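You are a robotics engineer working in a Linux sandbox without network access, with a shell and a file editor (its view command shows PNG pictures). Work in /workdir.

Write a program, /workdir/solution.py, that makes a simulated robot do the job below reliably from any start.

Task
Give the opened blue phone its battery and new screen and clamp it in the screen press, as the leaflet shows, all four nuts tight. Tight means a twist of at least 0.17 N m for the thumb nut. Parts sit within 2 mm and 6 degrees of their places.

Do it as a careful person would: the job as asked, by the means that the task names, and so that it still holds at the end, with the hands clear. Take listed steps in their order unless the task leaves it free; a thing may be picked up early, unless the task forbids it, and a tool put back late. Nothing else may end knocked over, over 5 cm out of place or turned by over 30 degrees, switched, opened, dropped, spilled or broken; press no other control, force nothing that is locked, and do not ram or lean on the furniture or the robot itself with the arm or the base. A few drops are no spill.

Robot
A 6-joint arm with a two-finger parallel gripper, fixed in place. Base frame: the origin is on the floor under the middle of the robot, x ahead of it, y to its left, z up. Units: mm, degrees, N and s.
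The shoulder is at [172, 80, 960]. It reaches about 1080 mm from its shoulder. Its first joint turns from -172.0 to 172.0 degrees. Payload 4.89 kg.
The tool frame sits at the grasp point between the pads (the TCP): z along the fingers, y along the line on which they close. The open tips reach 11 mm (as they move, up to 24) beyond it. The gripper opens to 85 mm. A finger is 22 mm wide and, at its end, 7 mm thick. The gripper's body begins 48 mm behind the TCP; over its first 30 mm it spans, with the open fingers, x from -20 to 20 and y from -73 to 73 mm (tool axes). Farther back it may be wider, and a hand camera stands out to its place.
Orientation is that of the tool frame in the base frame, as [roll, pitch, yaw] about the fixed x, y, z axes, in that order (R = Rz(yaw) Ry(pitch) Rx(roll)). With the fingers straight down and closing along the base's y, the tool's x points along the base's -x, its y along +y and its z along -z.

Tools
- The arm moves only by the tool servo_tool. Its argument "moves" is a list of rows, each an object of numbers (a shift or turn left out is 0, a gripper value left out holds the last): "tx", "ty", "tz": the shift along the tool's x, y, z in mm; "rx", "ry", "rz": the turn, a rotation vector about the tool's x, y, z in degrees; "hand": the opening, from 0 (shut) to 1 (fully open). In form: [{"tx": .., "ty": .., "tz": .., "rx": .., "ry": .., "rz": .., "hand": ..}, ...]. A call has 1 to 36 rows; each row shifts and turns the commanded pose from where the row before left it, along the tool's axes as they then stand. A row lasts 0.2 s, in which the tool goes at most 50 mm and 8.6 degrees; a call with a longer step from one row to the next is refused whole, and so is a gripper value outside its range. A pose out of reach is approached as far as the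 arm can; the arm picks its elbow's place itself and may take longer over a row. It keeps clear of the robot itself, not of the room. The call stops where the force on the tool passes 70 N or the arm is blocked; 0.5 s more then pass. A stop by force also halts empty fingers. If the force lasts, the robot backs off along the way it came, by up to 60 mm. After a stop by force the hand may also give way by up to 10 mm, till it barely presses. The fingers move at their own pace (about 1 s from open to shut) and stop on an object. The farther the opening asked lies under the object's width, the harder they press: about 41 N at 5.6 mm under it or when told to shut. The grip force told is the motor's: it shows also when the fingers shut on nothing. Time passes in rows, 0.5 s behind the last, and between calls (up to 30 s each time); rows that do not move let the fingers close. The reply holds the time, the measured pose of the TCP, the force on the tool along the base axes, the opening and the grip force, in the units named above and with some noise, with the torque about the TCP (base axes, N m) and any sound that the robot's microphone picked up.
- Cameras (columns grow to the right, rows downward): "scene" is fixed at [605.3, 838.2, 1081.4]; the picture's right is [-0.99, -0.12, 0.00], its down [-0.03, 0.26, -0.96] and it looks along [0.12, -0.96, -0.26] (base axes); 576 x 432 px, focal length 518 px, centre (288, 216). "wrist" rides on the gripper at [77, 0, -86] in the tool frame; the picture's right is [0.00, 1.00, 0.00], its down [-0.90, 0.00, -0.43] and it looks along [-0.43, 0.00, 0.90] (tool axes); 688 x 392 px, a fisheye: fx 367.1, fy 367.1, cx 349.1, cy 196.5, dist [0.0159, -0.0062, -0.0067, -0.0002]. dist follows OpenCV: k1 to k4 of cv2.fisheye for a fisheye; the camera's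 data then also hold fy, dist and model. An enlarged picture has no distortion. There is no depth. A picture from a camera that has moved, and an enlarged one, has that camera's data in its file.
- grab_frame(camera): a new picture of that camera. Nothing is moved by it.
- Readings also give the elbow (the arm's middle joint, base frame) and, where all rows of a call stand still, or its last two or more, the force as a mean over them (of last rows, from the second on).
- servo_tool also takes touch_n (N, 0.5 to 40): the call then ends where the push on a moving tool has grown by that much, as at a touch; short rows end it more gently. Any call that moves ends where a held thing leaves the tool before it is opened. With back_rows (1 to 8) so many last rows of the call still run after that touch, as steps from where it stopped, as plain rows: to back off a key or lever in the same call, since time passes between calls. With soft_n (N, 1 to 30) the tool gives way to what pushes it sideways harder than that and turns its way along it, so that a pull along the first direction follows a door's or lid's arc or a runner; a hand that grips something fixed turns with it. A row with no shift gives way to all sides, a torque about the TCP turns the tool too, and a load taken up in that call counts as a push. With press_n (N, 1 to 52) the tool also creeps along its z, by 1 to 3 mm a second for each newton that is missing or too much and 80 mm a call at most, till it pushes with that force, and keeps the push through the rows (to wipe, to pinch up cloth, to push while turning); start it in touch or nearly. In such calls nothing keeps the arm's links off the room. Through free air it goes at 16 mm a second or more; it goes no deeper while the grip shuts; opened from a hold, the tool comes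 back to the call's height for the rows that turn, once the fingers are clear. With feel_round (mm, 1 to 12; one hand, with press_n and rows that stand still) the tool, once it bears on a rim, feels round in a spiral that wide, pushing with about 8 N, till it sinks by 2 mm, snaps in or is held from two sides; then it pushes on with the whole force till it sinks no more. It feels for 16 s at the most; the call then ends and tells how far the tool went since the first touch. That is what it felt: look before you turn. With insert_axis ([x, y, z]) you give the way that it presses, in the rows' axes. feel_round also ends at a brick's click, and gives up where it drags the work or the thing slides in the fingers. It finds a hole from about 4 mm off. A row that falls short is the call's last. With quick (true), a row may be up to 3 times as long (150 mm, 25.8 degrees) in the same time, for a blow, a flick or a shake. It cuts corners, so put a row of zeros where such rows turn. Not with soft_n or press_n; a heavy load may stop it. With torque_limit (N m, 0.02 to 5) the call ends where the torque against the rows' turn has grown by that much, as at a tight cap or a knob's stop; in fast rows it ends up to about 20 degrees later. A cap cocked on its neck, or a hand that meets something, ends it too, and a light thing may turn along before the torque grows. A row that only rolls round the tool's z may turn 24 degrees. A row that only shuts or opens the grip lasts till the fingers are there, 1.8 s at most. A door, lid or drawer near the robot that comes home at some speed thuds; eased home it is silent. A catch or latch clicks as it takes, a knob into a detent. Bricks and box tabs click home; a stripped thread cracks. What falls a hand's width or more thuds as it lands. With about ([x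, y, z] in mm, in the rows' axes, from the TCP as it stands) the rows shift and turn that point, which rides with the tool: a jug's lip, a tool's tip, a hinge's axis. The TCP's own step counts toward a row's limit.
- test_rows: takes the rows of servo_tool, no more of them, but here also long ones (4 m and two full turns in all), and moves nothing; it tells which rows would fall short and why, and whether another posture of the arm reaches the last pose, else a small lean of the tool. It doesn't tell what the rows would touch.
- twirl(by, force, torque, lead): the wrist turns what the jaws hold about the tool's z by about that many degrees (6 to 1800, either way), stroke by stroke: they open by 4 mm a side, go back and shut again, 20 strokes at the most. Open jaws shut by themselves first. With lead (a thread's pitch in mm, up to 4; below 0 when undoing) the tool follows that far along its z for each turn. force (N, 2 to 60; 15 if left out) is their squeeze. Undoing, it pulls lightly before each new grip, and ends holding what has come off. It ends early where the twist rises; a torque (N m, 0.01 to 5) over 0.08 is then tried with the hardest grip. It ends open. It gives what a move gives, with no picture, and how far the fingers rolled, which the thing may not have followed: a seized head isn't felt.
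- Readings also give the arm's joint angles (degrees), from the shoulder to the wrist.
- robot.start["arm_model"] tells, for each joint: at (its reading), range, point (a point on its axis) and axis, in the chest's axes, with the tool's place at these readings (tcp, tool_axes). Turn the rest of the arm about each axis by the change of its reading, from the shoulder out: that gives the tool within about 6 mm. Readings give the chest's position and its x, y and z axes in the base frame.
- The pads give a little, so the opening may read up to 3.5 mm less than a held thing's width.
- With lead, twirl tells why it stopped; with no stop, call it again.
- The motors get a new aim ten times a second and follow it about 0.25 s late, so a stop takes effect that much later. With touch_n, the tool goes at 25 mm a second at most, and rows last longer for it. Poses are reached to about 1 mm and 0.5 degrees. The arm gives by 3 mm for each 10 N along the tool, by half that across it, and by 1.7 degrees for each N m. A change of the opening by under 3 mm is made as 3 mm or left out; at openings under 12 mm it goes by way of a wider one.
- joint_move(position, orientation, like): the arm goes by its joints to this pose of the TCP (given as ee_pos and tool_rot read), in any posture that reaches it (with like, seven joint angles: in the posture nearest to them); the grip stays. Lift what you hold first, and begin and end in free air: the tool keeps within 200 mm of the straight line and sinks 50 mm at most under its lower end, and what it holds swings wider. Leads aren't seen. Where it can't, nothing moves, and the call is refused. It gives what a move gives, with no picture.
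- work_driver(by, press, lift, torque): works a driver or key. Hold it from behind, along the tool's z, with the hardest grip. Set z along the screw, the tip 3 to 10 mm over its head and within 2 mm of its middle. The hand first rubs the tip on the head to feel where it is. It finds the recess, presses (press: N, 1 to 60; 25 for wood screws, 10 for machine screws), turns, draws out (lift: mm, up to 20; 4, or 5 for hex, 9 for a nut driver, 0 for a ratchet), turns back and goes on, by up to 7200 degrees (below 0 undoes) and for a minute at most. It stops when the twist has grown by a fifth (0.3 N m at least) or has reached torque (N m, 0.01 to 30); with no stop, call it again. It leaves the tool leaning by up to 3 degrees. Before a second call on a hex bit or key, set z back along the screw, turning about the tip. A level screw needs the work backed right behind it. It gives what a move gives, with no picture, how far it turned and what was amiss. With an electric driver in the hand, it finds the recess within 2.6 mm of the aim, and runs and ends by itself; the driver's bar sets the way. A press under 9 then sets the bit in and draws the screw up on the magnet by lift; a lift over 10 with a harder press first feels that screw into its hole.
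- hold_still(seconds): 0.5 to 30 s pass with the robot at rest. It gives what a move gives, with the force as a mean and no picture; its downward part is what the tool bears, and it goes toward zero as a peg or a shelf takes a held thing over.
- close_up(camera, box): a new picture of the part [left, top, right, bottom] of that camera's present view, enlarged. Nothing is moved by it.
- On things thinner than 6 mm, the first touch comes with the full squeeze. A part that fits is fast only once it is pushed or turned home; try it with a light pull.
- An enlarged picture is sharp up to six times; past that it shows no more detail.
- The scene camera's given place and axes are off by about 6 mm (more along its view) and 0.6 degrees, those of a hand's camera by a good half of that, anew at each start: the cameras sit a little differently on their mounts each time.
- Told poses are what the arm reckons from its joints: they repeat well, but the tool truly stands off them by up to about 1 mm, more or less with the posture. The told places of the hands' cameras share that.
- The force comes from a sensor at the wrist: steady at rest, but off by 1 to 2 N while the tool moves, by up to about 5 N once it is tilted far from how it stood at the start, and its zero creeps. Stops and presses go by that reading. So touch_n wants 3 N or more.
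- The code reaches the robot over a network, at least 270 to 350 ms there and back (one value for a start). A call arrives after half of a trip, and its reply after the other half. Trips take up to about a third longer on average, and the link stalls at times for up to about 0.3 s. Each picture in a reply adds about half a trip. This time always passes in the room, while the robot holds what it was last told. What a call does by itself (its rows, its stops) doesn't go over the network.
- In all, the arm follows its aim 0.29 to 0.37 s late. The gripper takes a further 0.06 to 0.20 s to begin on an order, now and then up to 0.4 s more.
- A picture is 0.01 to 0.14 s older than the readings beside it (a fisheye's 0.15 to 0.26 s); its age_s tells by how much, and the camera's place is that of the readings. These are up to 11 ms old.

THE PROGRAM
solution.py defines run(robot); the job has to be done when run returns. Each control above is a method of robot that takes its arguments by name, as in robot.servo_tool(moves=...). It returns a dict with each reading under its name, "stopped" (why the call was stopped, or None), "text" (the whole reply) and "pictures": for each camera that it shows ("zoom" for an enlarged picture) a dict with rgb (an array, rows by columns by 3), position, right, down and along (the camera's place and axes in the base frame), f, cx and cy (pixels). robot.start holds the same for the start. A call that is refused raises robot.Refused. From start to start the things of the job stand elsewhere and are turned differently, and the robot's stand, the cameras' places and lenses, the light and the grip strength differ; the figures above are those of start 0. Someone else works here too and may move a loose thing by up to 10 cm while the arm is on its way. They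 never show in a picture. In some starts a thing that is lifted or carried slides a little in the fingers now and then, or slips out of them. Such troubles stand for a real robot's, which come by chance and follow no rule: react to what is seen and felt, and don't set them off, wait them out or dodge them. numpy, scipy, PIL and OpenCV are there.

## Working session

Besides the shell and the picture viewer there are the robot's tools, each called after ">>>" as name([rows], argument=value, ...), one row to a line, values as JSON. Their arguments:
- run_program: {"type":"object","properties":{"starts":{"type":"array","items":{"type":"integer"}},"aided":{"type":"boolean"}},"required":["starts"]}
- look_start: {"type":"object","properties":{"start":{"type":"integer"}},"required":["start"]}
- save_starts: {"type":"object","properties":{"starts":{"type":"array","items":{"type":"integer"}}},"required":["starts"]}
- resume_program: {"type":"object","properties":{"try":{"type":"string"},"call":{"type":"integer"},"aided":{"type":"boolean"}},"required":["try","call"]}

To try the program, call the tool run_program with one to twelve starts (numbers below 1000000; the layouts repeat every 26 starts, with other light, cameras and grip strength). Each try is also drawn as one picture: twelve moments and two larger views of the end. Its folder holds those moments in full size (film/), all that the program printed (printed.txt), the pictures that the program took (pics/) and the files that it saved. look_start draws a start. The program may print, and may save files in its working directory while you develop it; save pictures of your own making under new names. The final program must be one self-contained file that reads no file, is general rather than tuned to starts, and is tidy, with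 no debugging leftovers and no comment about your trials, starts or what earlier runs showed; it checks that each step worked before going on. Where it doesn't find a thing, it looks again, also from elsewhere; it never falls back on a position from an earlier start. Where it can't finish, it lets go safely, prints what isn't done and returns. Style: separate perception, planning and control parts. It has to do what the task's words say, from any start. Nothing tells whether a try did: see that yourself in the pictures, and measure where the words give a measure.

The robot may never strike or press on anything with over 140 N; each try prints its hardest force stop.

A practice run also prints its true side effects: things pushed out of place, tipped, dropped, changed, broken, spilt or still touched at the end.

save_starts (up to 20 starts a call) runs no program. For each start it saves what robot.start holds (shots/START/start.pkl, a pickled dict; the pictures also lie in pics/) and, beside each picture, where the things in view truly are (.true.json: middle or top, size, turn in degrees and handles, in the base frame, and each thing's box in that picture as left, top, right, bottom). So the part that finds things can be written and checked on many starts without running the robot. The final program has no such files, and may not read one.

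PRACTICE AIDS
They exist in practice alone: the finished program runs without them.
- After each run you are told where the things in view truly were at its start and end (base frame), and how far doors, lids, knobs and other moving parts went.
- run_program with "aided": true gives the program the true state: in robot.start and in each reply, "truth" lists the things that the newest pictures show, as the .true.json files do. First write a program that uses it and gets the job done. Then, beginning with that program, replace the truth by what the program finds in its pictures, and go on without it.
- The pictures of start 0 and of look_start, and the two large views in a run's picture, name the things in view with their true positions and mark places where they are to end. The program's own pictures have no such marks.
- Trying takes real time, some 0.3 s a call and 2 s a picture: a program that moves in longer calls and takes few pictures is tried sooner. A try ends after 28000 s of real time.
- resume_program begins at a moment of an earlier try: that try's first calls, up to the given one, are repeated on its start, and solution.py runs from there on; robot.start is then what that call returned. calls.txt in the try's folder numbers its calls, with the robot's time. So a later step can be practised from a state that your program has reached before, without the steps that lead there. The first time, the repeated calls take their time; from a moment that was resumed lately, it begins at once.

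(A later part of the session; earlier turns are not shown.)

```bash
cd /workdir && cat src/3_perception.py src/4a_search.py src/4b_stereo.py
```

```text
# ======================================================================================
# Perception
# ======================================================================================

DIRECTIONS = 12
VIEW_ERROR = 0.25       # mm; how far views from different sides disagree
LYING = np.array([3, 3, 1.5, 0, 0, 3.0])   # how free a part is that lies flat: shifts, then turns


def tint_of(log):
    return log @ np.float32([[1, 0, 1 / 3], [-1, -1, 1 / 3], [0, 1, 1 / 3]])


class View:
    """A picture of the wrist camera, with the hand's pose and opening when it was taken."""

    def __init__(self, picture, tool, opening, mount):
        self.rgb = np.ascontiguousarray(picture["rgb"])
        self.log = cv2.GaussianBlur(np.log(self.rgb.astype(np.float32) + 20), (0, 0), 0.8)
        self.f, self.dist = picture["f"], picture.get("dist")
        self.centre = np.array([picture["cx"], picture["cy"]])
        self.tool, self.opening, self.mount = tool, opening, mount

    @property
    def camera(self):
        return self.tool @ self.mount

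    def pixels(self, points):
        """Where points in the camera's own frame appear."""
        radius = np.hypot(points[..., 0], points[..., 1]) + 1e-9
        if self.dist is None:
            scale = 1 / np.maximum(points[..., 2], 1e-3)
        else:
            angle = np.arctan2(radius, points[..., 2])
            scale = angle * np.polyval([*self.dist[::-1], 1], angle * angle) / radius
        return self.centre + self.f * points[..., :2] * scale[..., None] - 0.5

    def project(self, points):
        return self.pixels(self.camera.inv()(points))

    def contains(self, uv):
        return ((uv > 2) & (uv < np.array(self.rgb.shape[1::-1]) - 3)).all(-1)

    def sample(self, uv, blur=0.0):
        uv = uv.astype(np.float32)
        log = cv2.GaussianBlur(self.log, (0, 0), blur) if blur > 1 else self.log
        return cv2.remap(log, uv[..., 0], uv[..., 1], cv2.INTER_LINEAR, borderMode=cv2.BORDER_REPLICATE)

    @cached_property
    def cast(self):
        """What the light and the camera add to every tint, judged by the mat."""
        tints = tint_of(self.log[::4, ::4]).reshape(-1, 3)
        level = np.percentile(tints[:, 2], 85)
        on_mat = (np.abs(tints - [*MAT_TINT, level]) < [0.14, 0.13, 0.3]).all(1)
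        return np.r_[np.median(tints[on_mat, :2], 0) - MAT_TINT if on_mat.mean() > 0.05 else (0, 0), level]

    def likeness(self, log, colour):
        """How well samples of this picture have the colour (0 to 1)."""
        tints = tint_of(log) - self.cast.astype(np.float32)
        low, high = np.array(colour, np.float32).T
        return np.exp(-(((tints - np.clip(tints, low, high)) / np.float32([0.07, 0.07, 0.15])) ** 2).sum(-1))

    def shows(self, points, others):
        """Which points are in the picture and hidden neither by the hand nor by the others."""
        screens = (hand_solid(self.opening).at(self.tool) + others).grown([0.7, 0.7, 0])
        return self.contains(self.project(points)) & ~screens.hide(points, self.camera.p)


def visible_edges(view, kind, pose, others):
    edges = kind.edges
    eye = pose.inv()(view.camera.p)
    rays = eye - edges[:, :3]
    wall_shown = (np.cross(edges[:, 3:6], UP) * rays).sum(1) / rays[:, 2]
    sliver = (edges[:, 7] == CREST) & (wall_shown > 0) & (wall_shown < 0.12)
    behind = kind.solid.grown([-0.15, -0.15, -0.8]).hide(edges[:, :3], eye)
    return edges[~sliver & ~behind & view.shows(pose(edges[:, :3]), others)]


def in_picture(view, edges, pose):
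    """The pixels, half-length vectors and normals of edges whose frame has this pose in the camera's."""
    uv = view.pixels(pose(edges[:, :3]))
    along = view.pixels(pose(edges[:, :3] + edges[:, 3:6] * edges[:, 6:7])) - uv
    return uv, along, along[:, ::-1] * [-1, 1] / np.linalg.norm(along, axis=1)[:, None]


def edge_maps(log):
    """For each direction of the normal, how clearly an edge runs through each pixel (0 to 1)."""
    gx, gy = (cv2.Sobel(log, cv2.CV_32F, *order, scale=0.25) for order in ((1, 0), (0, 1)))
    xx, xy, yy = (gx * gx).sum(2), (gx * gy).sum(2), (gy * gy).sum(2)
    angles = np.arange(DIRECTIONS) * np.pi / DIRECTIONS
    across = np.sqrt(np.abs([math.cos(a) ** 2 * xx + math.sin(2 * a) * xy + math.sin(a) ** 2 * yy for a in angles]))
    strength = np.maximum(across - 1.2 * np.roll(across, DIRECTIONS // 2, 0), 0)
    return strength / (strength + 0.1)


def direction_of(normals):
    return np.rint(np.arctan2(normals[..., 1], normals[..., 0]) * DIRECTIONS / np.pi).astype(int) % DIRECTIONS


def sweep(view, edges, pose, spans, steps=8):
    """The pose on a grid within the spans (shifts, then turns) whose edges suit the picture best."""
    local = view.camera.inv() @ pose
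    uv, _, normals = in_picture(view, edges, local)
    free = np.nonzero(spans)[0]
    flow = np.array([(view.pixels(local.nudged(np.eye(6)[k] * 0.1)(edges[:, :3])) - uv) * 10 for k in free])
    grid = np.array(list(itertools.product(np.linspace(-1, 1, 2 * steps + 1), repeat=len(free))))
    stride = max(np.linalg.norm(f, axis=1).mean() * spans[k] for f, k in zip(flow, free)) / steps
    scale = min(1.0, 1.2 / stride)
    maps = edge_maps(cv2.resize(view.log, None, fx=scale, fy=scale, interpolation=cv2.INTER_AREA))
    moved = uv + np.tensordot(grid * spans[free], flow, 1)
    at = np.clip(((moved + 0.5) * scale).astype(int), 0, np.array(maps.shape[:0:-1]) - 1)
    scores = maps[direction_of(normals), at[..., 1], at[..., 0]].mean(1) - 0.01 * (grid ** 2).sum(1)
    step = np.zeros(6)
    step[free] = grid[scores.argmax()] * spans[free]
    return pose.nudged(step)


def match_edges(view, edges, pose, reach_mm):
    """For each sample the best picture edge within reach: its pixel, normal, clearness and px per mm."""
    uv, along, normals = in_picture(view, edges, pose)
    per_mm = view.f / np.linalg.norm(pose(edges[:, :3]), axis=1)
    reach = np.maximum(reach_mm * per_mm, 2.0)
    offsets = np.arange(-int(reach.max()) - 3, int(reach.max()) + 4)
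    across = uv[:, None] + offsets[:, None] * normals[:, None]
    profile = np.mean([view.sample(across + k * along[:, None]) for k in (-1, -0.5, 0, 0.5, 1)], 0)
    slope = np.linalg.norm(profile[:, 2:] - profile[:, :-2], axis=2)
    before, here, after, offsets = slope[:, :-2], slope[:, 1:-1], slope[:, 2:], offsets[2:-2]
    merit = (here >= before) * (here > after) * here / (here + 0.15) * np.exp(-1.4 * (offsets / reach[:, None]) ** 2)
    best = np.arange(len(uv)), merit.argmax(1)
    bend = np.minimum((before - 2 * here + after)[best], -1e-6)
    offset = offsets[best[1]] + np.clip(0.5 * (before - after)[best] / bend, -0.5, 0.5)
    clearness = (merit[best] > 0) * here[best] ** 2 / (here[best] ** 2 + 0.06 ** 2)
    return uv + offset[:, None] * normals, normals, clearness, per_mm


def register(sightings, place, sigma, reaches):
    """Fit numbers x, with prior spread sigma, so that the model edges fall on the pictures' edges.

    A sighting is a view with edges; place(x) gives each one's pose in its camera's frame.
    Returns x and the share of the edges that were found in place.
    """
    free, x = np.nonzero(sigma)[0], np.zeros(len(sigma))
    for reach in reaches:
        matches = [match_edges(view, edges, pose, reach) for (view, edges), pose in zip(sightings, place(x))]
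        clearness, per_mm = (np.concatenate([m[k] for m in matches]) for k in (2, 3))

        def misses(values):
            return np.concatenate([((view.pixels(pose(edges[:, :3])) - m[0]) * m[1]).sum(1)
                                   for (view, edges), pose, m in zip(sightings, place(values), matches)])

        first = miss = misses(x)
        jacobian = np.stack([(misses(x + np.eye(len(x))[k] * 0.01) - first) * 100 for k in free], 1)
        for _ in range(8):
            outlying = (miss / np.maximum(0.5 * reach * per_mm, 1.0)) ** 2
            weight = clearness / (1 + outlying) ** 2 / (1 + (0.6 * per_mm) ** 2)
            step = -np.linalg.solve(jacobian.T @ (jacobian * weight[:, None]) + np.diag(sigma[free] ** -2.0),
                                    jacobian.T @ (weight * first) + x[free] / sigma[free] ** 2)
            miss = first + jacobian @ step
        x[free] += step
    return x, float((clearness * np.exp(-0.5 * (miss / np.maximum(0.35 * per_mm, 0.8)) ** 2)).mean())


def fit(view, kind, pose, others, sigma=LYING, spans=None):
    """The pose near the given one at which a part suits the picture, and how well it does (0 to 1)."""
    sigma = np.array(sigma, float) * [1, 1, 1, 1, 1, kind.period > 0]
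    edges = visible_edges(view, kind, pose, others)
    if spans is not None and len(edges) >= 12:
        pose = sweep(view, edges, pose, np.array(spans, float) * (sigma > 0))
        edges = visible_edges(view, kind, pose, others)
    if len(edges) < 12:
        return pose, 0.0
    local = view.camera.inv() @ pose
    x, quality = register([(view, edges)], lambda x: [local.nudged(x)], sigma, (1.5, 1.0, 0.6, 0.6))
    return pose.nudged(x), quality


def rough_mount(views, base):
    """A first idea of the camera's mount and the base's pose: the shifts that reconcile views from several sides."""
    places = []
    for view in views:
        pose = base
        for span in (16, 4):
            pose, _ = fit(view, BASE, pose, NOTHING, (5, 5, 5, 0, 0, 2), (span, span, span, 0, 0, 0))
        places.append(pose.p - base.p)
    system = np.vstack([np.c_[np.eye(3), -view.tool.R] for view in views] + [np.c_[np.zeros((3, 3)), np.eye(3) / 6]])
    x = np.linalg.lstsq(system, np.r_[np.ravel(places), 0, 0, 0], rcond=None)[0]
    return base.moved(x[:3]), views[0].mount.moved(x[3:])


def calibrate(base_views, finger_view, base, mount, height_sigma):
    """Fit the camera's mount and the pose of the base together."""
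    for view in base_views:
        view.mount = mount
    seen = [(view, visible_edges(view, BASE, base, NOTHING)) for view in base_views]

    def place(x):
        to_camera = mount.nudged(x[6:]).inv()
        return [to_camera @ view.tool.inv() @ base.nudged(x) for view in base_views] + [to_camera]

    x, quality = register(seen + [(finger_view, finger_edges(finger_view.opening))], place,
                          np.array([5, 5, height_sigma, 0, 0, 3, 4, 4, 6, 0.5, 0.5, 0.5]), (2, 2, 1.5, 1, 0.6, 0.6))
    return base.nudged(x), mount.nudged(x[6:]), quality


class Overhead:
    """A view redrawn as from straight above, for things whose top faces lie at one height."""

    CELL, STRIDE, BORDER = 2.0, 2, 60     # mm to a pixel; pixels between trial places; pixels of margin

    def __init__(self, view, z, others):
        self.view, self.z = view, z
        distance = view.camera.p[2] - z
        half = 4 * int(1.4 * distance / self.CELL / 4) + self.BORDER
        steps = np.arange(-half, half) * self.CELL
        self.points = np.dstack([*np.meshgrid(steps + view.camera.p[0], steps + view.camera.p[1]),
                                 np.full((2 * half, 2 * half), z)])
        uv = view.project(self.points)
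        self.log = view.sample(uv, blur=0.4 * view.f * self.CELL / distance)
        coarse = view.contains(uv[2::4, 2::4])
        coarse[coarse] = view.shows(self.points[2::4, 2::4][coarse], others)
        self.unseen = maximum_filter(~coarse.repeat(4, 0).repeat(4, 1), 7)
        self.edges = self.in_bytes(np.array([cv2.dilate(m, np.ones((3, 3))) for m in edge_maps(self.log)]), 0.3)

    def in_bytes(self, maps, where_unseen):
        return (np.where(self.unseen, np.float32(where_unseen), maps) * 255).astype(np.uint8)

    def window(self, grid, dx=0, dy=0):
        size, margin = len(grid), self.BORDER
        return grid[margin + dy:size - margin + dy:self.STRIDE, margin + dx:size - margin + dx:self.STRIDE]

    def mean_under(self, maps, points):
        """For each trial place, the mean of the maps, each read at one of the points about that place."""
        total = np.zeros(self.window(self.unseen).shape, np.uint16)
        for grid, (dx, dy) in zip(maps, np.rint(points[:, :2] / self.CELL).astype(int)):
            total += self.window(grid, dx, dy)
        return total / np.float32(255 * len(points))

    def candidates(self, kind, count):
        """The level poses at which the kind's outline and colours suit the picture best."""
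        edges = kind.edges[np.abs(kind.edges[:, 2]) < 2.8]
        edges = edges[::1 + len(edges) // 80]
        colours = [self.in_bytes(self.view.likeness(self.log, colour), 0.5) for colour, _ in kind.patches]
        yaws, scores = np.arange(0, kind.period or 1, 5), []
        for yaw in yaws:
            R = turn([0, 0, yaw])
            normals = direction_of(np.cross(edges[:, 3:6] @ R.T, UP))
            tint = np.min([self.mean_under(itertools.repeat(grid), points @ R.T)
                           for grid, (_, points) in zip(colours, kind.patches)], 0)
            scores.append(self.mean_under((self.edges[k] for k in normals), edges[:, :3] @ R.T) * (0.2 + 0.8 * tint))
        best, yaw = np.max(scores, 0), yaws[np.argmax(scores, 0)]
        rows, columns = np.nonzero((best == maximum_filter(best, 7)) & (best > 0.3))
        peaks = sorted(zip(rows, columns), key=lambda at: -best[at])[:count]
        return [Pose.flat(*self.window(self.points)[at], yaw[at]) for at in peaks]


def resemblance(view, kind, pose, quality, others):
    """How sure it is that a fit shows this kind: by its edges, its colours, and how much of it is in sight."""
    in_sight = view.shows(pose(kind.edges[kind.edges[:, 7] == CREST, :3]), others).mean()
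    tints = []
    for colour, points in kind.patches:
        likeness = view.likeness(view.sample(view.project(pose(points))[None])[0], colour)
        tints.append(np.where(view.shows(pose(points), others), likeness, 0.5).mean())
    return quality / kind.clarity * (0.3 + 0.7 * min(tints)) * (0.3 + 0.7 * in_sight)


def sightings_of(view, kind, z, count, others, sigma=(3, 3, 0, 0, 0, 3)):
    """Pairs of a resemblance and a pose for things of this kind whose top faces lie at about this height."""
    for guess in Overhead(view, z, others).candidates(kind, count):
        pose, quality = fit(view, kind, guess, others, sigma, (4, 4, 0, 0, 0, 5))
        yield resemblance(view, kind, pose, quality, others), pose


def share_a_place(kind, pose, other_kind, other_pose):
    """Whether two parts at these poses would be in each other's way."""
    pairs = (kind, pose), (other_kind, other_pose)
    if not all(p.level for _, p in pairs):
        return kind is other_kind and length(pose(kind.centre) - other_pose(kind.centre)) < min(kind.halves[:2]) + 5
    columns = [k.solid.grown([0, 0, 50]).at(p) for k, p in pairs]
    heights_overlap = min(p.p[2] for _, p in pairs) - max(p.p[2] - k.height - k.perch for k, p in pairs) > 2.4
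    return heights_overlap and columns[0].gap(columns[1], 1.0) < -4


def sort_out(sightings, wanted, fitted):
    """The best of the sightings (resemblance, kind, pose) that can all be true, as many as are wanted."""
    chosen = []
    for score, kind, pose in sorted(sightings, key=lambda sighting: -sighting[0]):
        if (sum(k is kind for _, k, _ in chosen) < wanted[kind]
                and not any(share_a_place(kind, pose, k, p) for _, k, p in chosen)
                and not any(thing.kind is kind and length(thing.pose.p - pose.p) < 12 for thing in fitted)):
            chosen.append((score, kind, pose))
    return chosen


class Stereo:
    """Enlarged views of one spot from several sides, in which a part is found however it lies.

    Many poses are tried at once, each given by the place of the part's middle and its axes.
    """

    SPAN = 220      # mm; how far about the spot the ground is mapped

    def __init__(self, views, kind, spot, floor, others):
        self.views, self.kind, self.spot, self.floor, self.others = views, kind.all_round, spot, floor, others
        self.random = np.random.default_rng(0)
        self.edges = self.random.permutation(self.kind.edges)[:80]
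        self.points = np.vstack([points for _, points in kind.patches])
        self.patch = np.concatenate([[k] * len(points) for k, (_, points) in enumerate(kind.patches)])
        solid = kind.solid.grown([-0.15, -0.15, -0.8])
        self.in_sight = np.array([~solid.hide(self.edges[:, :3], 99.0 * np.array(way) + 0.1)
                                  for way in itertools.product(range(-4, 5), repeat=3)]).reshape(9, 9, 9, -1)
        self.ground = np.full((2 * self.SPAN, 2 * self.SPAN), floor, np.float32)
        for corners in sorted(others.corners().reshape(-1, 8, 3), key=lambda corners: corners[:, 2].max()):
            outline = cv2.convexHull(np.int32(corners[:, :2] - spot[:2] + self.SPAN + 0.5))
            cv2.fillConvexPoly(self.ground, outline, np.sort(corners[:, 2])[4])
        self.ground = cv2.erode(self.ground, np.ones((3, 3)))
        self.cell = 1.5 + length(kind.halves) / 45
        self.levels = [[self.maps(view, self.cell * share) for view in views] for share in (1, 0.55, 0.3)]

    def maps(self, view, cell):
        """The view at this many mm to a pixel: its scale, its edges by direction, and the part's colours."""
        scale = min(1.0, length(view.camera.p - self.spot) / view.f / cell)
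        log = cv2.resize(view.log, None, fx=scale, fy=scale, interpolation=cv2.INTER_AREA)
        unseen = np.pad(np.zeros(np.array(log.shape[:2]) - 2, np.uint8), 1, constant_values=1)
        for corners in hand_solid(view.opening).at(view.tool).corners().reshape(-1, 8, 3):
            if (view.camera.inv()(corners)[:, 2] > 10).all():
                cv2.fillConvexPoly(unseen, cv2.convexHull(np.int32(view.project(corners) * scale)), 1)
        edges = [cv2.GaussianBlur(cv2.dilate(m, np.ones((2, 2))), (0, 0), 0.7) for m in edge_maps(log)]
        colours = [view.likeness(log, colour) for colour, _ in self.kind.patches]
        return scale, np.where(unseen, np.float32(0.3), edges), np.where(unseen, np.float32(0.5), colours)

    @staticmethod
    def placed(points, middles, turns):
        """The x, y and z of the points for each pose."""
        rotated = np.float32(turns.transpose(1, 0, 2).reshape(-1, 3)) @ np.float32(points.T)
        return rotated.reshape(3, len(turns), -1) + np.float32(middles).T[..., None]

    @staticmethod
    def read(view, scale, maps, layers, points):
        """The maps' values, each in its layer, at points (x, y, z) in the camera's frame."""
        column, row = (np.clip((points[k] / points[2] * view.f + float(view.centre[k])) * scale, 0,
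                               maps.shape[2 - k] - 1).astype(np.int32) for k in (0, 1))
        return maps[layers, row, column]

    def looks(self, level, middles, turns):
        """How well each pose suits the edges in the views, and the colours."""
        edges = tints = 0
        for view, (scale, edge_map, colour_map) in zip(self.views, self.levels[level]):
            local = view.camera.inv()(middles), view.camera.R.T @ turns
            way = np.einsum("ni,nij->nj", view.camera.p - middles, turns)
            shown = self.in_sight[tuple(np.rint(4 + 4 * way / np.abs(way).max(1)[:, None]).astype(int).T)]
            at = self.placed(self.edges[:, :3] - self.kind.centre, *local)
            along = self.placed(self.edges[:, 3:6], 0 * middles, local[1])
            dx, dy = (along[k] * at[2] - at[k] * along[2] for k in (0, 1))
            layers = np.int32(np.arctan2(dx, -dy) * (DIRECTIONS / math.pi) + DIRECTIONS + 0.5) % DIRECTIONS
            edges += (self.read(view, scale, edge_map, layers, at) * shown).sum(1) / (shown.sum(1) + 1)
            tints += self.read(view, scale, colour_map, self.patch * (way[:, 2:] > 0), self.placed(self.points, *local))
        tint = np.min([tints[:, self.patch == k].mean(1) for k in range(len(self.kind.patches))], 0)
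        return edges / len(self.views), tint / len(self.views)

    def heights(self, points, middles, turns):
        """How high the points are, at each pose, over the mat or what is known to lie on it."""
        x, y, z = self.placed(points, middles - [*self.spot[:2] - self.SPAN, 0], turns)
        return z - self.ground[tuple(np.clip(np.int32([y, x]), 0, 2 * self.SPAN - 1))]

    def scores(self, level, middles, turns):
        edges, tint = self.looks(level, middles, turns)
        heights = self.heights(0.9 * (self.edges[:32, :3] - self.kind.centre), middles, turns)
        return edges * (0.05 + tint ** 2) * np.clip(1.5 + heights / 3, 0, 1).mean(1) ** 2

    def scatter(self, radius, count):
        """Random poses about the spot, most of them where all views show one of the part's colours."""
        random, (x, y, z) = self.random, self.kind.halves
        middles = [*self.spot[:2], self.floor] + random.uniform([-1, -1, 0], 1, (4 * count, 3)) * [radius, radius, 95]
        odds = np.prod([0.02 + self.read(view, scale, colours.max(0)[None], 0, view.camera.inv()(middles).T)
                        for view, (scale, _, colours) in zip(self.views, self.levels[0])], 0, float)
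        faces, areas = np.r_[np.eye(3), -np.eye(3)], np.tile([y * z, x * z, x * y], 2) ** 0.7
        up = random.normal(random.choice(faces, count, p=areas / areas.sum()), random.uniform(0, 0.6, (count, 1)))
        across = np.cross(up, random.normal(size=(count, 3)))
        turns = np.stack([across, np.cross(up, across), up], 1)
        return random.choice(middles, count, p=odds / odds.sum()), turns / np.linalg.norm(turns, axis=2)[..., None]

    def climb(self, level, middles, turns, stride, rounds):
        """Let each pose take the random steps that improve its score."""
        levers = np.sqrt((self.kind.halves ** 2).sum() - self.kind.halves ** 2)
        scores = self.scores(level, middles, turns)
        for _ in range(rounds):
            size = len(scores), 6
            steps = self.random.normal(0, stride * self.random.uniform(0.3, 1.5, (size[0], 1)), size)
            steps *= self.random.random(size) < 0.5
            trial = (middles + np.einsum("nij,nj->ni", turns, steps[:, :3]),
                     turns @ Rotation.from_rotvec(1.3 * steps[:, 3:] / levers).as_matrix())
            new = self.scores(level, *trial)
            better = new > scores
            middles[better], turns[better], scores[better] = trial[0][better], trial[1][better], new[better]
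        return scores

    def candidates(self, radius):
        """A few unlike poses that suit the views well, by a search from coarse to fine."""
        middles, turns = self.scatter(radius, 2000 * (15 + int(radius)))
        scores = np.concatenate([self.scores(0, middles[k:k + 2000], turns[k:k + 2000])
                                 for k in range(0, len(middles), 2000)])
        for level, count, stride, rounds in ((0, 5000, 1.6, 25), (0, 1500, 1.2, 50), (1, 600, 0.6, 70), (2, 200, 0.3, 80)):
            best = np.argsort(-scores)[:count]
            middles, turns = middles[best], turns[best]
            scores = self.climb(level, middles, turns, stride * self.cell, rounds)
        chosen = []
        for k in np.argsort(-scores):
            if all(length(middles[k] - middles[j]) > 5 or abs(turns[k, :, 2] @ turns[j, :, 2]) < 0.95 for j in chosen):
                chosen.append(k)
        return [Pose(middles[k], turns[k]) @ Pose(-self.kind.centre) for k in chosen[:4]]

    def refine(self, pose):
        """The best fit near the given pose, and how sure it is by its edges, its colours and its resting on something."""
        kind = self.kind
        for reaches in ((2, 1.5, 1), (1, 0.6, 0.6)):
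            seen = [(view, visible_edges(view, kind, pose, self.others)) for view in self.views]
            seen = [(view, edges) for view, edges in seen if len(edges) >= 12]
            if len(seen) < 2:
                return 0.0, pose
            places = [view.camera.inv() @ pose for view, _ in seen]
            x, quality = register(seen, lambda x: [place.nudged(x).moved([*x[6 + 2 * k:8 + 2 * k], 0])
                                                   for k, place in enumerate(places)],
                                  np.r_[3, 3, 3, 6, 6, 6 * (kind.period > 0), [VIEW_ERROR] * 2 * len(seen)], reaches)
            pose = pose.nudged(x)
        at = pose(kind.centre)[None], pose.R[None]
        heights = self.heights(kind.edges[:, :3] - kind.centre, *at)
        doubt = (0.3 * np.clip(-heights - 1.5, 0, 2).mean() + 0.04 * np.clip(heights.min() - 1.5, 0, 2)
                 + 0.02 * (pose.R[2, 2] < 0))
        return quality / kind.clarity * (0.3 + 0.7 * self.looks(1, *at)[1][0]) - doubt, pose

    def sightings(self, radius, guess=None):
        """Pairs of a resemblance and a pose, the surest first; each is also tried the other ways round and up."""
        found = [self.refine(self.kind.turned(pose, way))
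                 for pose in self.candidates(radius) + ([guess] if guess else []) for way in 180 * np.eye(4, 3)]
        expected = [0.03 * (guess is not None and pose.R[:, 2] @ guess.R[:, 2] > 0.9) for _, pose in found]
        return sorted(((score + bonus, tidied(self.kind, pose, self.floor))
                       for (score, pose), bonus in zip(found, expected)), key=lambda sighting: -sighting[0])


def tidied(kind, pose, floor):
    """The pose with the top up where that is all the same, and level, or on the mat, where it is so within the errors."""
    if kind.reversible and pose.R[2, 2] < 0:
        pose = kind.turned(pose, (0, 180, 0))
    if pose.R[2, 2] > 0 and np.abs(pose.R[2, :2]) @ kind.halves[:2] < 1.5:
        pose = Pose.flat(*pose(kind.centre), pose.yaw) @ Pose(-kind.centre)
    above = kind.solid.at(pose).bottom - floor
    return pose.raised(-above) if above < 1.5 else pose
```

```bash
cd /workdir && cat dev/inject.py dev/opts.py dev/debug.py dev/restest.py dev/lab.py dev/digest.py dev/names.py; ls runs
```

```text
import random
INJ = dict(rnd=None, n=0, p=0.5, most=12)
_follow = Arm.follow
def _inj_follow(self, poses, rest=1, opening=None, **options):
    if INJ['rnd'] is None:
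        INJ['rnd'] = random.Random(int(sum(self.robot.start['pictures']['wrist']['rgb'].ravel()[::97].astype(int))) + SALT)
    rnd = INJ['rnd']; caller = sys._getframe(1).f_code.co_name
    p = INJ['p'] * (0.25 if DBG['job'].hands.held and DBG['job'].hands.held[1].awkward else 1) * (0.4 if INJ.get('last') == len(DBG['job'].done) else 1)
    if self.holding and caller == 'move' and len(poses) > 5 and INJ['n'] < INJ['most'] and rnd.random() < p:
        i = rnd.randrange(2, min(len(poses), 34)); poses = (poses + poses[-1:] * 2)[:i + 2]; rows = []
        for pose in poses:
            s, self.aim = self.aim.inv() @ pose, pose
            rows.append(dict(zip(("tx", "ty", "tz", "rx", "ry", "rz"), map(float, [*s.p, *turn_of(s.R)]))))
        rows[max(0, len(rows) - 4)]['hand'] = min(1, (self.holding + 6) / 85)
        INJ['n'] += 1; INJ['last'] = len(DBG['job'].done); self.send(rows); self.holding = None; self.aim = self.pose
        log('INJECT', INJ['n'], DBG['job'].hands.held[0].kind.name, i, self.pose.p)
        raise Trouble("the part slipped out of the fingers")
    return _follow(self, poses, rest, opening, **options)
Arm.follow = _inj_follow
if QUICK: Hands.tighten = lambda self: [1]
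SALT = 2; QUICK = True

import pickle, time
np.set_printoptions(suppress=True, precision=2, linewidth=200)
Pose.__repr__ = lambda s: f"<{s.p[0]:.2f} {s.p[1]:.2f} {s.p[2]:.2f} r {turn_of(s.R)[0]:.1f} {turn_of(s.R)[1]:.1f} yaw {s.yaw:.2f}>"
DBG = dict(n=0, arm=None, fits=[])
def log(*a):
    print(f"[{DBG.get('clock', 0):.0f}s]" if DBG['arm'] else '', *[round(float(x), 2) if isinstance(x, (float, np.floating)) else x for x in a], flush=True)
_init = Arm.__init__
def _arm_init(self, robot): _init(self, robot); DBG['arm'] = self
Arm.__init__ = _arm_init
_look = Eye.look
def _eye_look(self, *a, **k):
    v = _look(self, *a, **k); DBG['n'] += 1; v.n = DBG['n']; v.canvas = v.rgb[:, :, ::-1].copy()
    pickle.dump(dict(jpg=cv2.imencode('.jpg', v.canvas, [1, 97])[1], f=v.f, cx=v.centre[0], cy=v.centre[1], dist=v.dist, tool=(v.tool.p, v.tool.R), mount=(v.mount.p, v.mount.R), opening=v.opening), open(f'v{v.n:03d}.pkl', 'wb'))
    return v
Eye.look = _eye_look
_fit = fit
def fit(view, kind, pose, others, *a, **k):
    p, q = _fit(view, kind, pose, others, *a, **k)
    if hasattr(view, 'n'):
        col = (255, 0, 255) if kind is BASE else (0, 255, 0) if q > .4 else (0, 0, 255)
        for u in view.project(p(visible_edges(view, kind, p, others)[:, :3])): cv2.circle(view.canvas, tuple(np.rint(u * 16).astype(int)), 14, col, -1, cv2.LINE_AA, 4)
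        cv2.putText(view.canvas, str(view.n), (5, 22), 0, .7, (0, 255, 255), 2)
        cv2.imwrite(f'v{view.n:03d}.jpg', view.canvas)
        pickle.dump((view.n, kind.name, (pose.p, pose.R), (others.centres, others.axes, others.halves), a, k, (p.p, p.R), q), open('fits.pkl', 'ab'))
        DBG['last'] = view.n
    return p, q
_log = log
def log(*a): _log(*(((f"v{DBG.get('last')}",) if a[0] == 'see' else ()) + a))
import sys
sys.stdout = open('log.txt', 'w')
_run = run
def run(robot):
    pickle.dump({k: v for k, v in robot.start.items()}, open('start.pkl', 'wb')); t0 = time.time()
    try: _run(robot); DBG['arm'] and log('END real', time.time() - t0, 'cpu', time.process_time(), 'at', time.strftime('%H:%M:%S'))
    except Exception:
        import traceback; traceback.print_exc(file=sys.stdout); sys.stdout.flush(); print('CRASH', traceback.format_exc()[-300:], file=sys.stderr)
_note = Arm.note
def _arm_note(self, reply):
    r = _note(self, reply); DBG['clock'] = reply.get('clock', 0)
    known = ('clock', 'ee_pos', 'tool_rot', 'contact_force', 'mean force', 'ft_torque', 'grip_width', 'gripper_force', 'joint', 'elbow', 'chest', 'truth', 'fingers rolled', 'strokes')
    extra = [l for l in reply.get('text', '').split('\n') if l.strip() and not l.startswith(known)]
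    if extra and DBG['arm']: log('  !', ' | '.join(extra)[:300])
    return r
Arm.note = _arm_note
_jinit = Job.__init__
def _job_init(self, robot): _jinit(self, robot); DBG['job'] = self
Job.__init__ = _job_init
_eview = Eye.view
def _eye_view(self, picture):
    return _eview(self, picture)
class _Spy:
    def __init__(self, robot): self._r = robot
    def __getattr__(self, name):
        a = getattr(self._r, name)
        if name not in ('close_up', 'grab_frame'): return a
        def call(**k):
            r = a(**k); DBG['truth'] = r.get('truth'); return r
        return call
_init2 = Arm.__init__
def _arm_init2(self, robot): _init2(self, _Spy(robot))
Arm.__init__ = _arm_init2
_locate = Lookout.locate
def _lk_locate(self, kind, point, radius, thing=None):
    n0 = DBG['n']; r = _locate(self, kind, point, radius, thing); sc = self.scene
    T = [t for t in DBG.get('truth') or [] if t['name'] == kind.name]
    best = r[0][2](kind.centre)
    t = min(T, key=lambda t: length(np.array(t['centre']) - best), default=None)
    log(f"  views {n0 + 1}-{DBG['n']} best {r[0][0]:.2f} at", best, round(r[0][2].tilt), 'truth', t and (t['centre'], t['tilt'], f"err {length((np.array(t['centre']) - best)[:2]):.0f}"))
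    pickle.dump(dict(views=(n0 + 1, DBG['n']), kind=kind.name, point=point, radius=radius, mat=sc.mat, truth=DBG.get('truth'), guess=thing and (thing.pose.p, thing.pose.R),
                     found=[(s, p.p, p.R) for s, _, p in r], scene=dump_scene(sc, thing)), open(f'loc{n0 + 1:03d}.pkl', 'wb'))
    return r
Lookout.locate = _lk_locate
def dump_scene(sc, thing=None):
    b = lambda B: (B.centres, B.axes, B.halves)
    return dict(things=[(t.kind.name, t.pose.p, t.pose.R, t.fitted, t.score, t.steady, t is thing) for t in sc.things], outline=sc.outline, board=b(sc.board), taken=b(sc.taken), tried=[(p.p, p.R) for p in sc.tried])
_plan_rescue = plan_rescue
def plan_rescue(scene, reach, thing):
    pickle.dump(dump_scene(scene, thing), open(f"plan{DBG['n']:03d}.pkl", 'wb')); t0 = time.process_time()
    r = _plan_rescue(scene, reach, thing); log('  planned', DBG['n'], r is not None, time.process_time() - t0); return r
exec(open('/workdir/dev/lab.py').read())
import multiprocessing as mp
def found(f):
    c=f[:-4]+'.found'
    d=load_drop(f); k=d['k']
    known=[t for t in d['things'] if not (t.kind is NUT and t.pose.p[2]>d['mat']+70)]
    if not os.path.exists(c):
        S=Stereo(d['views'],k,np.r_[d['spot'][:2],d['mat']+20],d['mat'],sum((t.solid for t in known),NOTHING))
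        q,p=S.sightings(110)[0]; pickle.dump((q,p.p,p.R),open(c,'wb'))
    q,p,R=pickle.load(open(c,'rb'))
    start=pickle.load(open(os.path.dirname(f)+'/start.pkl','rb'))
    first=load_drop(sorted(glob.glob(os.path.dirname(f)+'/drop*.pkl'))[0])
    sc=Scene(known[0].pose); sc.lay_out([Thing(KINDS[n],Pose(*a)) for n,a in FIRST(f)]); sc.things=known; sc.base=known[0]
    th=Thing(k,tidied(k,Pose(p,R),d['mat'])); sc.things.append(th)
    return d,q,sc,Reach(start),th
import re
def FIRST(f):
    l=[l for l in open(os.path.dirname(f)+'/log.txt') if ' stock ' in l][0]
    return [(n,(np.array(eval(p)),np.eye(3))) for n,p in re.findall(r"\('([a-z ]+)', [\d.]+, array\((\[.*?\])\)",l)]
def one(f):
    d,q,sc,reach,th=found(f); t0=time.time(); out=f"{d['name']:6s} {th.kind.name:13s} q {q:.2f} tilt {th.pose.tilt:4.0f} z {th.middle[2]-sc.mat:4.0f}"
    if q<.55 or th.pose.level: return None
    for n in range(4):
        w=plan_rescue(sc,reach,th)
        if not w:
            w=plan_shoving(sc,reach,th)
            out+=f' SHOVE {(w[0][1].p-w[0][0].p).round()} tips {w[0][0].p[2]-tip_reach(0)-sc.mat:.1f}' if w else ' NONE <<<'; break
        g,end,rest=w; a=g.arrival(th.pose); held=end@g.tool.inv()
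        out+=f" | w {g.width:.0f} b {g.bite} s {g.slack} c {g.cost:.0f} lean {spin_and_lean(a)[1][:2].round()}>{spin_and_lean(end)[1][:2].round()} off {math.degrees(math.acos(min(1,held.R[2]@rest.R[2]))):.0f} fall {th.kind.solid.at(held).bottom-sc.mat:.0f} -> {rest.tilt:.0f}"
        th.pose=tidied(th.kind,rest,sc.mat)
        if th.pose.level: break
    return out+f' t {time.time()-t0:.0f}'
if __name__=='__main__':
    fs=[f for f in DROPS if len(sys.argv)<2 or any(a in pickle.load(open(f,'rb'))['kind'] for a in sys.argv[1:])]
    cv2.setNumThreads(1)
    with mp.Pool(2) as P:
        for s in P.imap(one,fs):
            if s: print(s,flush=True)
import sys,json,pickle,time,os,glob; os.chdir('/tmp'); _out=sys.stdout; sys.path.insert(0,'/workdir/dev')
exec(compile(''.join(open(f).read() for f in sorted(glob.glob('/workdir/src/[0-9]*.py'))),'all','exec'))
exec(open('/workdir/dev/aided.py').read().split('def aided_stock')[0])
from tile import tile
np.set_printoptions(suppress=True, precision=2, linewidth=200)
Pose.__repr__ = lambda s: f"<{s.p[0]:.2f} {s.p[1]:.2f} {s.p[2]:.2f} r {turn_of(s.R)[0]:.1f} {turn_of(s.R)[1]:.1f} yaw {s.yaw:.2f}>"
def log(*a): pass
def load_view(run,n):
    d=pickle.load(open(f'/workdir/runs/{run}/v{n:03d}.pkl','rb'))
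    return View(dict(rgb=cv2.imdecode(d['jpg'],1)[:,:,::-1],f=d['f'],cx=d['cx'],cy=d['cy'],dist=d['dist']),Pose(*d['tool']),d['opening'],Pose(*d['mount']))
def load_fits(run):
    f=open(f'/workdir/runs/{run}/fits.pkl','rb'); o=[]
    while True:
        try: n,k,p,b,a,kw,r,q=pickle.load(f); o.append((n,KINDS[k],Pose(*p),Boxes(*b),a,kw,Pose(*r),q))
        except EOFError: return o
def load_survey(f):
    d=pickle.load(open(f,'rb')); v=View(d['pic'],Pose(*d['tool']),d['opening'],Pose(*d['mount'])); v.truth=d['truth']; v.base=Pose(*d['base']) if 'base' in d else None; return v
def draw(view,items,scale=1):
    c=cv2.resize(view.rgb[:,:,::-1].copy(),None,fx=scale,fy=scale)
    for kind,p,col in items:
        for u in view.project(p(visible_edges(view,kind,p,NOTHING)[:,:3])): cv2.circle(c,tuple(np.rint(((u+.5)*scale-.5)*16).astype(int)),12,col,-1,cv2.LINE_AA,4)
    return c
def load_drop(f):
    d=pickle.load(open(f,'rb')); d['name']=f.split('start')[-1].replace('/drop',':')[:-4]
    d['views']=[View(dict(rgb=cv2.imdecode(v['jpg'],1)[:,:,::-1],f=v['f'],cx=v['cx'],cy=v['cy'],dist=v['dist']),Pose(*v['tool']),v['opening'],Pose(*v['mount'])) for v in d['views']]
    d['k']=KINDS[d['kind']]; d['things']=[Thing(KINDS[n],Pose(p,R),f) for n,p,R,f in d['things']]
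    seen=[]
    for t in d['truth']:
        if t['name']==d['kind'] and not any(t['centre']==u['centre'] for u in seen): seen.append(t)
    d['true']=sorted(seen,key=lambda t:length(np.array(t['centre'][:2])-d['spot'][:2]))
    return d
DROPS=sorted(glob.glob('/workdir/runs/025_start*/drop*.pkl'))
def crop(view,point,half,items=(),size=260):
    u=view.project(np.array([point],float))[0]; s=view.f/length(view.camera.p-point)*half; k=size/(2*s)
    c=cv2.warpAffine(view.rgb[:,:,::-1].copy(),np.array([[k,0,size/2-k*u[0]],[0,k,size/2-k*u[1]]]),(size,size),flags=cv2.INTER_CUBIC)
    for kind,p,col in items:
        for w in view.project(p(visible_edges(view,kind,p,NOTHING)[:,:3])): cv2.circle(c,tuple(np.rint(((w-u)*k+size/2)*16).astype(int)),12,col,-1,cv2.LINE_AA,4)
    return c
def load_scene(run, d):
    if not isinstance(d, dict): d=pickle.load(open(f'/workdir/runs/{run}/{d}.pkl','rb'))
    things=[Thing(KINDS[n],Pose(p,R),f,s,st) for n,p,R,f,s,st,_ in d['things']]
    sc=Scene(things[0].pose); sc.things=things; sc.base=things[0]; sc.outline=d['outline']; sc.board=Boxes(*d['board']); sc.taken=Boxes(*d['taken']); sc.tried=[Pose(*p) for p in d['tried']]
    th=next((t for t,x in zip(things,d['things']) if x[-1]),None)
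    return sc,Reach(pickle.load(open(f'/workdir/runs/{run}/start.pkl','rb'))),th
import sys,glob,re
for d in sorted(glob.glob(f'/workdir/runs/{sys.argv[1]}_start*'),key=lambda d:int(d.split('start')[-1])):
    L=open(d+'/log.txt').read().split('\n'); print('==',d.split('/')[-1])
    pat=re.compile(sys.argv[2]); n=0
    for l in L:
        if pat.search(l):
            print(re.sub(r'<[-\d. ]+r [-\d. ]+yaw [-\d.]+> (?=[\d.]+ <)','',l)[:170]); n+=1
            if n>=int(sys.argv[3] if len(sys.argv)>3 else 30): break
import symtable,builtins,sys,re
src=open('/workdir/solution.py').read(); top=symtable.symtable(src,'s','exec')
G={s.get_name() for s in top.get_symbols() if s.is_assigned() or s.is_imported() or s.is_namespace()}|set(dir(builtins))
def walk(t):
    for s in t.get_symbols():
        if s.is_global() and s.is_referenced() and s.get_name() not in G: print('undefined',s.get_name(),'in',t.get_name())
    for c in t.get_children(): walk(c)
walk(top)
defs=set(re.findall(r'def (\w+)',src))|set(re.findall(r'self\.(\w+)(?:, [\w., ]+)? = ',src))|set(re.findall(r', self\.(\w+)',src))|set(re.findall(r'^    (\w+)(?::| =|,)',src,re.M))
for a in sorted(set(re.findall(r'\b(?:self|arm|hands|lookout|scene|reach|eye|thing|kind|grasp|step)\.(\w+)',src))-defs): print('attr?',a)
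for n in sorted(set(re.findall(r'def (\w+)',src))|set(re.findall(r'^([A-Z_]+) =',src,re.M))):
    if len(re.findall(r'\b'+n+r'\b',src))<2 and not n.startswith('__'): print('unused',n)
for i,l in enumerate(src.split('\n')):
    if len(l)>120 and 'log(' not in l and i<src[:src.index('def run(robot)')].count('\n'): print('long',i+1,len(l))
002_start1
004_start0
005_start0
006_start0
007_start0
008_start0
009_start0
010_start0
010_start2
010_start23
010_start7
011_start4
012_start0
013_start0
014_start0
015_start0
016_start0
016_start3
017_start0
018_start11
018_start13
018_start14
018_start15
018_start17
018_start18
018_start2
018_start22
018_start6
018_start7
018_start8
018_start9
019_start14
020_start14
021_start14
022_start14
023_start26
023_start41
024_start28
024_start32
024_start33
024_start34
024_start37
024_start38
024_start40
024_start43
024_start44
024_start47
024_start48
024_start50
025_start0
025_start1
025_start10
025_start11
025_start2
025_start3
025_start4
025_start5
025_start6
025_start7
025_start8
025_start9
026_start1
026_start11
026_start12
026_start14
026_start18
026_start2
026_start22
026_start24
026_start4
026_start6
026_start8
026_start9
027_start18
028_start52
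028_start53
028_start54
028_start55
028_start56
028_start57
028_start58
028_start59
028_start60
028_start61
028_start62
028_start63
029_start29
029_start31
029_start36
029_start65
029_start67
029_start68
029_start69
029_start71
029_start72
029_start73
029_start75
029_start77
```

```bash
cd /workdir && grep -nE "TROUBLE|INJECT|plan |placed|in place|stroke" runs/029_start65/log.txt | tail -70 | cut -c1-200
```

```text
152:[718s] TROUBLE Trouble('the part slipped out of the fingers')
156:[767s] plan hook <978.39 108.46 770.86 r -5.1 175.9 yaw -176.67> (3.3333525886884163, array([ 0., -4.,  0.])) <1013.27 25.28 751.06 r 0.0 0.0 yaw -48.52>
161:[834s] plan hook <967.42 -15.30 770.36 r 2.7 -180.0 yaw -178.30> (1.6984803892200973, array([0., 0., 0.])) <1018.04 55.94 751.06 r -0.0 -0.0 yaw -143.86>
166:[904s] plan rescue press plate w 58.0 bite 7.5 slack 8 (138.76512201616382, array([ 0., 16., -0.])) (-90.00000000000001, array([ 0., 16., -0.])) <938.68 48.13 751.06 r -0.0 0.0 yaw -0.00> 0
172:[967s] plan fit press plate (-89.99999999999999, array([0., 0., 0.])) [ 0.   0.  13.2] 8 0
182:[1003s] placed press plate <0.21 0.69 0.44 r -0.4 -0.1 yaw -0.01> 0.96
186:[1007s] plan fit clamp bar (-89.99999999999999, array([0., 0., 0.])) [ 0.    0.   16.19] 8 0
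189:[1022s] INJECT 4 clamp bar 2 [ 674.8 -437.2  846.2]
190:[1022s] TROUBLE Trouble('the part slipped out of the fingers')
194:[1065s] plan fit clamp bar (89.99999999999999, array([0., 0., 0.])) [ 0.    0.   16.19] 8 0
204:[1099s] placed clamp bar <-0.38 0.18 0.65 r -0.2 -0.0 yaw -0.15> 0.95
208:[1104s] plan fit clamp bar (-89.99999999999999, array([0., 0., 0.])) [ 0.    0.   16.19] 8 0
218:[1135s] placed clamp bar <0.33 -0.03 0.83 r -0.0 0.0 yaw -0.02> 0.96
222:[1139s] plan fit thumb nut (-59.999999999999986, array([0., 0., 0.])) [ 0.    0.   13.72] 8 0
231:[1164s] stroke 164.62 None [-6.2  2.2 -0.7] 0.02 [-0.19 -0.26 -0.14]
232:[1177s] stroke 329.77 None [-0.3  1.  -1.7] 0.0 [ 0.51 -0.36 -0.73]
233:[1188s] stroke 329.98 None [-1.1  0.4  0.5] 0.01 [-0.29 -0.16  0.59]
234:[1200s] stroke 329.96 None [-1.7  0.   0.8] 0.01 [-0.09 -0.16 -0.59]
235:[1213s] stroke 330.0 None [-0.5  0.7 -1.4] 0.0 [-0.39 -0.16  0.42]
236:[1225s] stroke 330.08 None [-1.9  0.4  1. ] -0.01 [-0.59 -0.06  0.24]
237:[1236s] stroke 291.58 None [-1.4  0.3  1.3] 0.0 [-0.59 -0.06 -0.05]
240:[1241s] placed thumb nut <0.28 0.26 0.86 r 0.1 0.1 yaw 0.00> 0.89
244:[1247s] plan fit thumb nut (-30.00000000000003, array([0., 0., 0.])) [ 0.    0.   13.72] 8 0
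247:[1261s] INJECT 5 thumb nut 7 [ 818.8 -269.5  851. ]
248:[1261s] TROUBLE Trouble('the part slipped out of the fingers')
252:[1300s] plan fit thumb nut (-59.999999999999986, array([0., 0., 0.])) [ 0.    0.   13.72] 8 0
261:[1327s] stroke 170.88 None [-3.  -1.7  0.3] 0.01 [-0.08 -0.02  3.17]
262:[1334s] TROUBLE Trouble('the nut is no longer on its stud')
267:[1376s] plan rescue thumb nut w 24.0 bite 2.8 slack 4 (62.589125205583294, array([  0., -40.,   0.])) (-30.00000000000003, array([  0., -38.,   0.])) <760.48 -343.10 757.06 r -0.0 0.0 yaw 10.00> 0
274:[1448s] plan rescue thumb nut w 24.0 bite 5.5 slack 8 (-83.02390637423036, array([ -0.05, -24.  ,   0.  ])) (-150.0, array([-0., 59.,  0.])) <752.76 -364.37 754.52 r 16.7 94.8 yaw 120.00> 90
281:[1504s] plan rescue thumb nut w 24.0 bite 10 slack 8 (30.02509261297831, array([ 0.06, 32.  , -0.  ])) (-30.00000000000003, array([  0., -38.,   0.])) <754.15 -355.75 757.06 r 0.0 0.0 yaw -100.00>
287:[1560s] plan fit thumb nut (-30.00000000000003, array([0., 0., 0.])) [ 0.    0.   13.72] 8 0
293:[1581s] TROUBLE Trouble('the thumb nut met something over its seat')
299:[1631s] plan fit thumb nut (150.0, array([0., 0., 0.])) [ 0.    0.   13.72] 8 0
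305:[1652s] TROUBLE Trouble('the thumb nut met something over its seat')
311:[1702s] plan fit thumb nut (150.0, array([0., 0., 0.])) [ 0.    0.   13.72] 8 0
319:[1725s] TROUBLE Trouble('the thumb nut met something over its seat')
325:[1775s] plan fit thumb nut (-30.00000000000003, array([0., 0., 0.])) [ 0.    0.   13.72] 8 0
334:[1802s] stroke 175.66 None [-6.5 -2.1 -0.6] 0.03 [-0.79 -0.64 -0.01]
335:[1814s] stroke 330.15 None [-4.2 -1.4 -1. ] 0.02 [-0.49 -0.74  0.11]
336:[1825s] stroke 329.99 None [-4.5 -1.   0.3] 0.02 [-0.69 -0.54  0.62]
337:[1837s] stroke 330.05 None [-4.8 -0.7  0.8] 0.01 [-0.89 -0.64  0.04]
338:[1848s] stroke 329.95 None [-3.7 -1.6 -1. ] 0.0 [-0.39 -0.74 -0.65]
339:[1860s] stroke 329.84 None [-5.1 -1.3  0.9] 0.04 [-0.09 -0.74  0.07]
340:[1872s] stroke 280.37 None [-8. -5.  1.] 0.01 [-1.49 -0.64 -0.35]
343:[1878s] placed thumb nut <0.39 -0.14 0.80 r 0.1 0.1 yaw 0.00> 0.82
347:[1886s] plan park thumb nut (-45.00000000000002, array([ 0., -4.,  0.])) [-1.17  1.17 13.72] 8 0 <777.09 -510.08 757.06 r 0.0 0.0 yaw -0.50>
350:[1901s] INJECT 6 thumb nut 4 [ 775.5 -509.   850.5]
351:[1901s] TROUBLE Trouble('the part slipped out of the fingers')
355:[1941s] plan park thumb nut (135.0, array([ 0., -4.,  0.])) [ 1.17 -1.17 13.72] 8 0 <777.07 -510.10 757.06 r 0.0 0.0 yaw 179.50>
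363:[1973s] plan fit thumb nut (135.0, array([0., 0., 0.])) [ 0.    0.   13.72] 8 0
405:[2087s] plan fit thumb nut (-45.00000000000002, array([0., 0., 0.])) [ 0.    0.   13.72] 8 0
414:[2123s] stroke 162.4 None [-5.8  0.9  0.1] 0.03 [-0.81  0.11 -0.25]
415:[2136s] stroke 330.05 None [-1.6 -0.2 -0.4] 0.02 [ 0.89 -0.49 -0.83]
416:[2146s] stroke 329.94 None [-0.6 -0.5 -0.6] 0.02 [ 0.19 -0.19 -0.02]
417:[2158s] stroke 329.98 None [-1.  -0.7  2. ] 0.04 [ 0.19 -0.19  0.1 ]
418:[2171s] stroke 329.95 None [-1.3 -0.4 -2.7] -0.02 [-0.31 -0.29 -0.48]
419:[2184s] stroke 329.96 None [-1.8  0.2  1.7] 0.01 [-0.61 -0.19  0.13]
420:[2194s] stroke 293.71 None [-1.4 -0.1  2.3] 0.02 [-0.41 -0.09  1.15]
423:[2200s] placed thumb nut <0.14 -0.26 0.63 r 0.0 -0.0 yaw -0.00> 0.93
427:[2207s] plan park thumb nut (-45.00000000000003, array([  0., -12.,   0.])) [-3.49  3.49 14.36] 8 0 <815.82 -450.71 757.06 r 0.0 0.0 yaw -0.50>
435:[2236s] plan fit thumb nut (-30.00000000000003, array([0., 0., 0.])) [ 0.    0.   13.72] 8 0
444:[2262s] stroke 170.21 None [-6.   0.4  0.6] 0.03 [-0.51  0.23  0.07]
445:[2275s] stroke 330.07 None [-1.2 -0.4  2.2] 0.03 [ 0.19  0.13 -0.31]
446:[2286s] stroke 330.02 None [-1.5 -0.3  2.2] 0.02 [0.09 0.23 0.61]
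447:[2298s] stroke 330.02 None [-1.6 -0.8  2.1] 0.04 [-0.11  0.33 -0.18]
448:[2310s] stroke 329.97 None [-1.7  1.  -0.3] 0.02 [-0.31  0.33  0.64]
449:[2321s] stroke 329.92 None [-2.3  0.6  2. ] 0.02 [0.09 0.23 0.06]
450:[2333s] stroke 285.79 None [-1.7  0.2 -0.5] 0.03 [-0.11  0.23  0.95]
453:[2338s] placed thumb nut <0.23 0.11 0.53 r 0.0 0.0 yaw 0.00> 0.9
```

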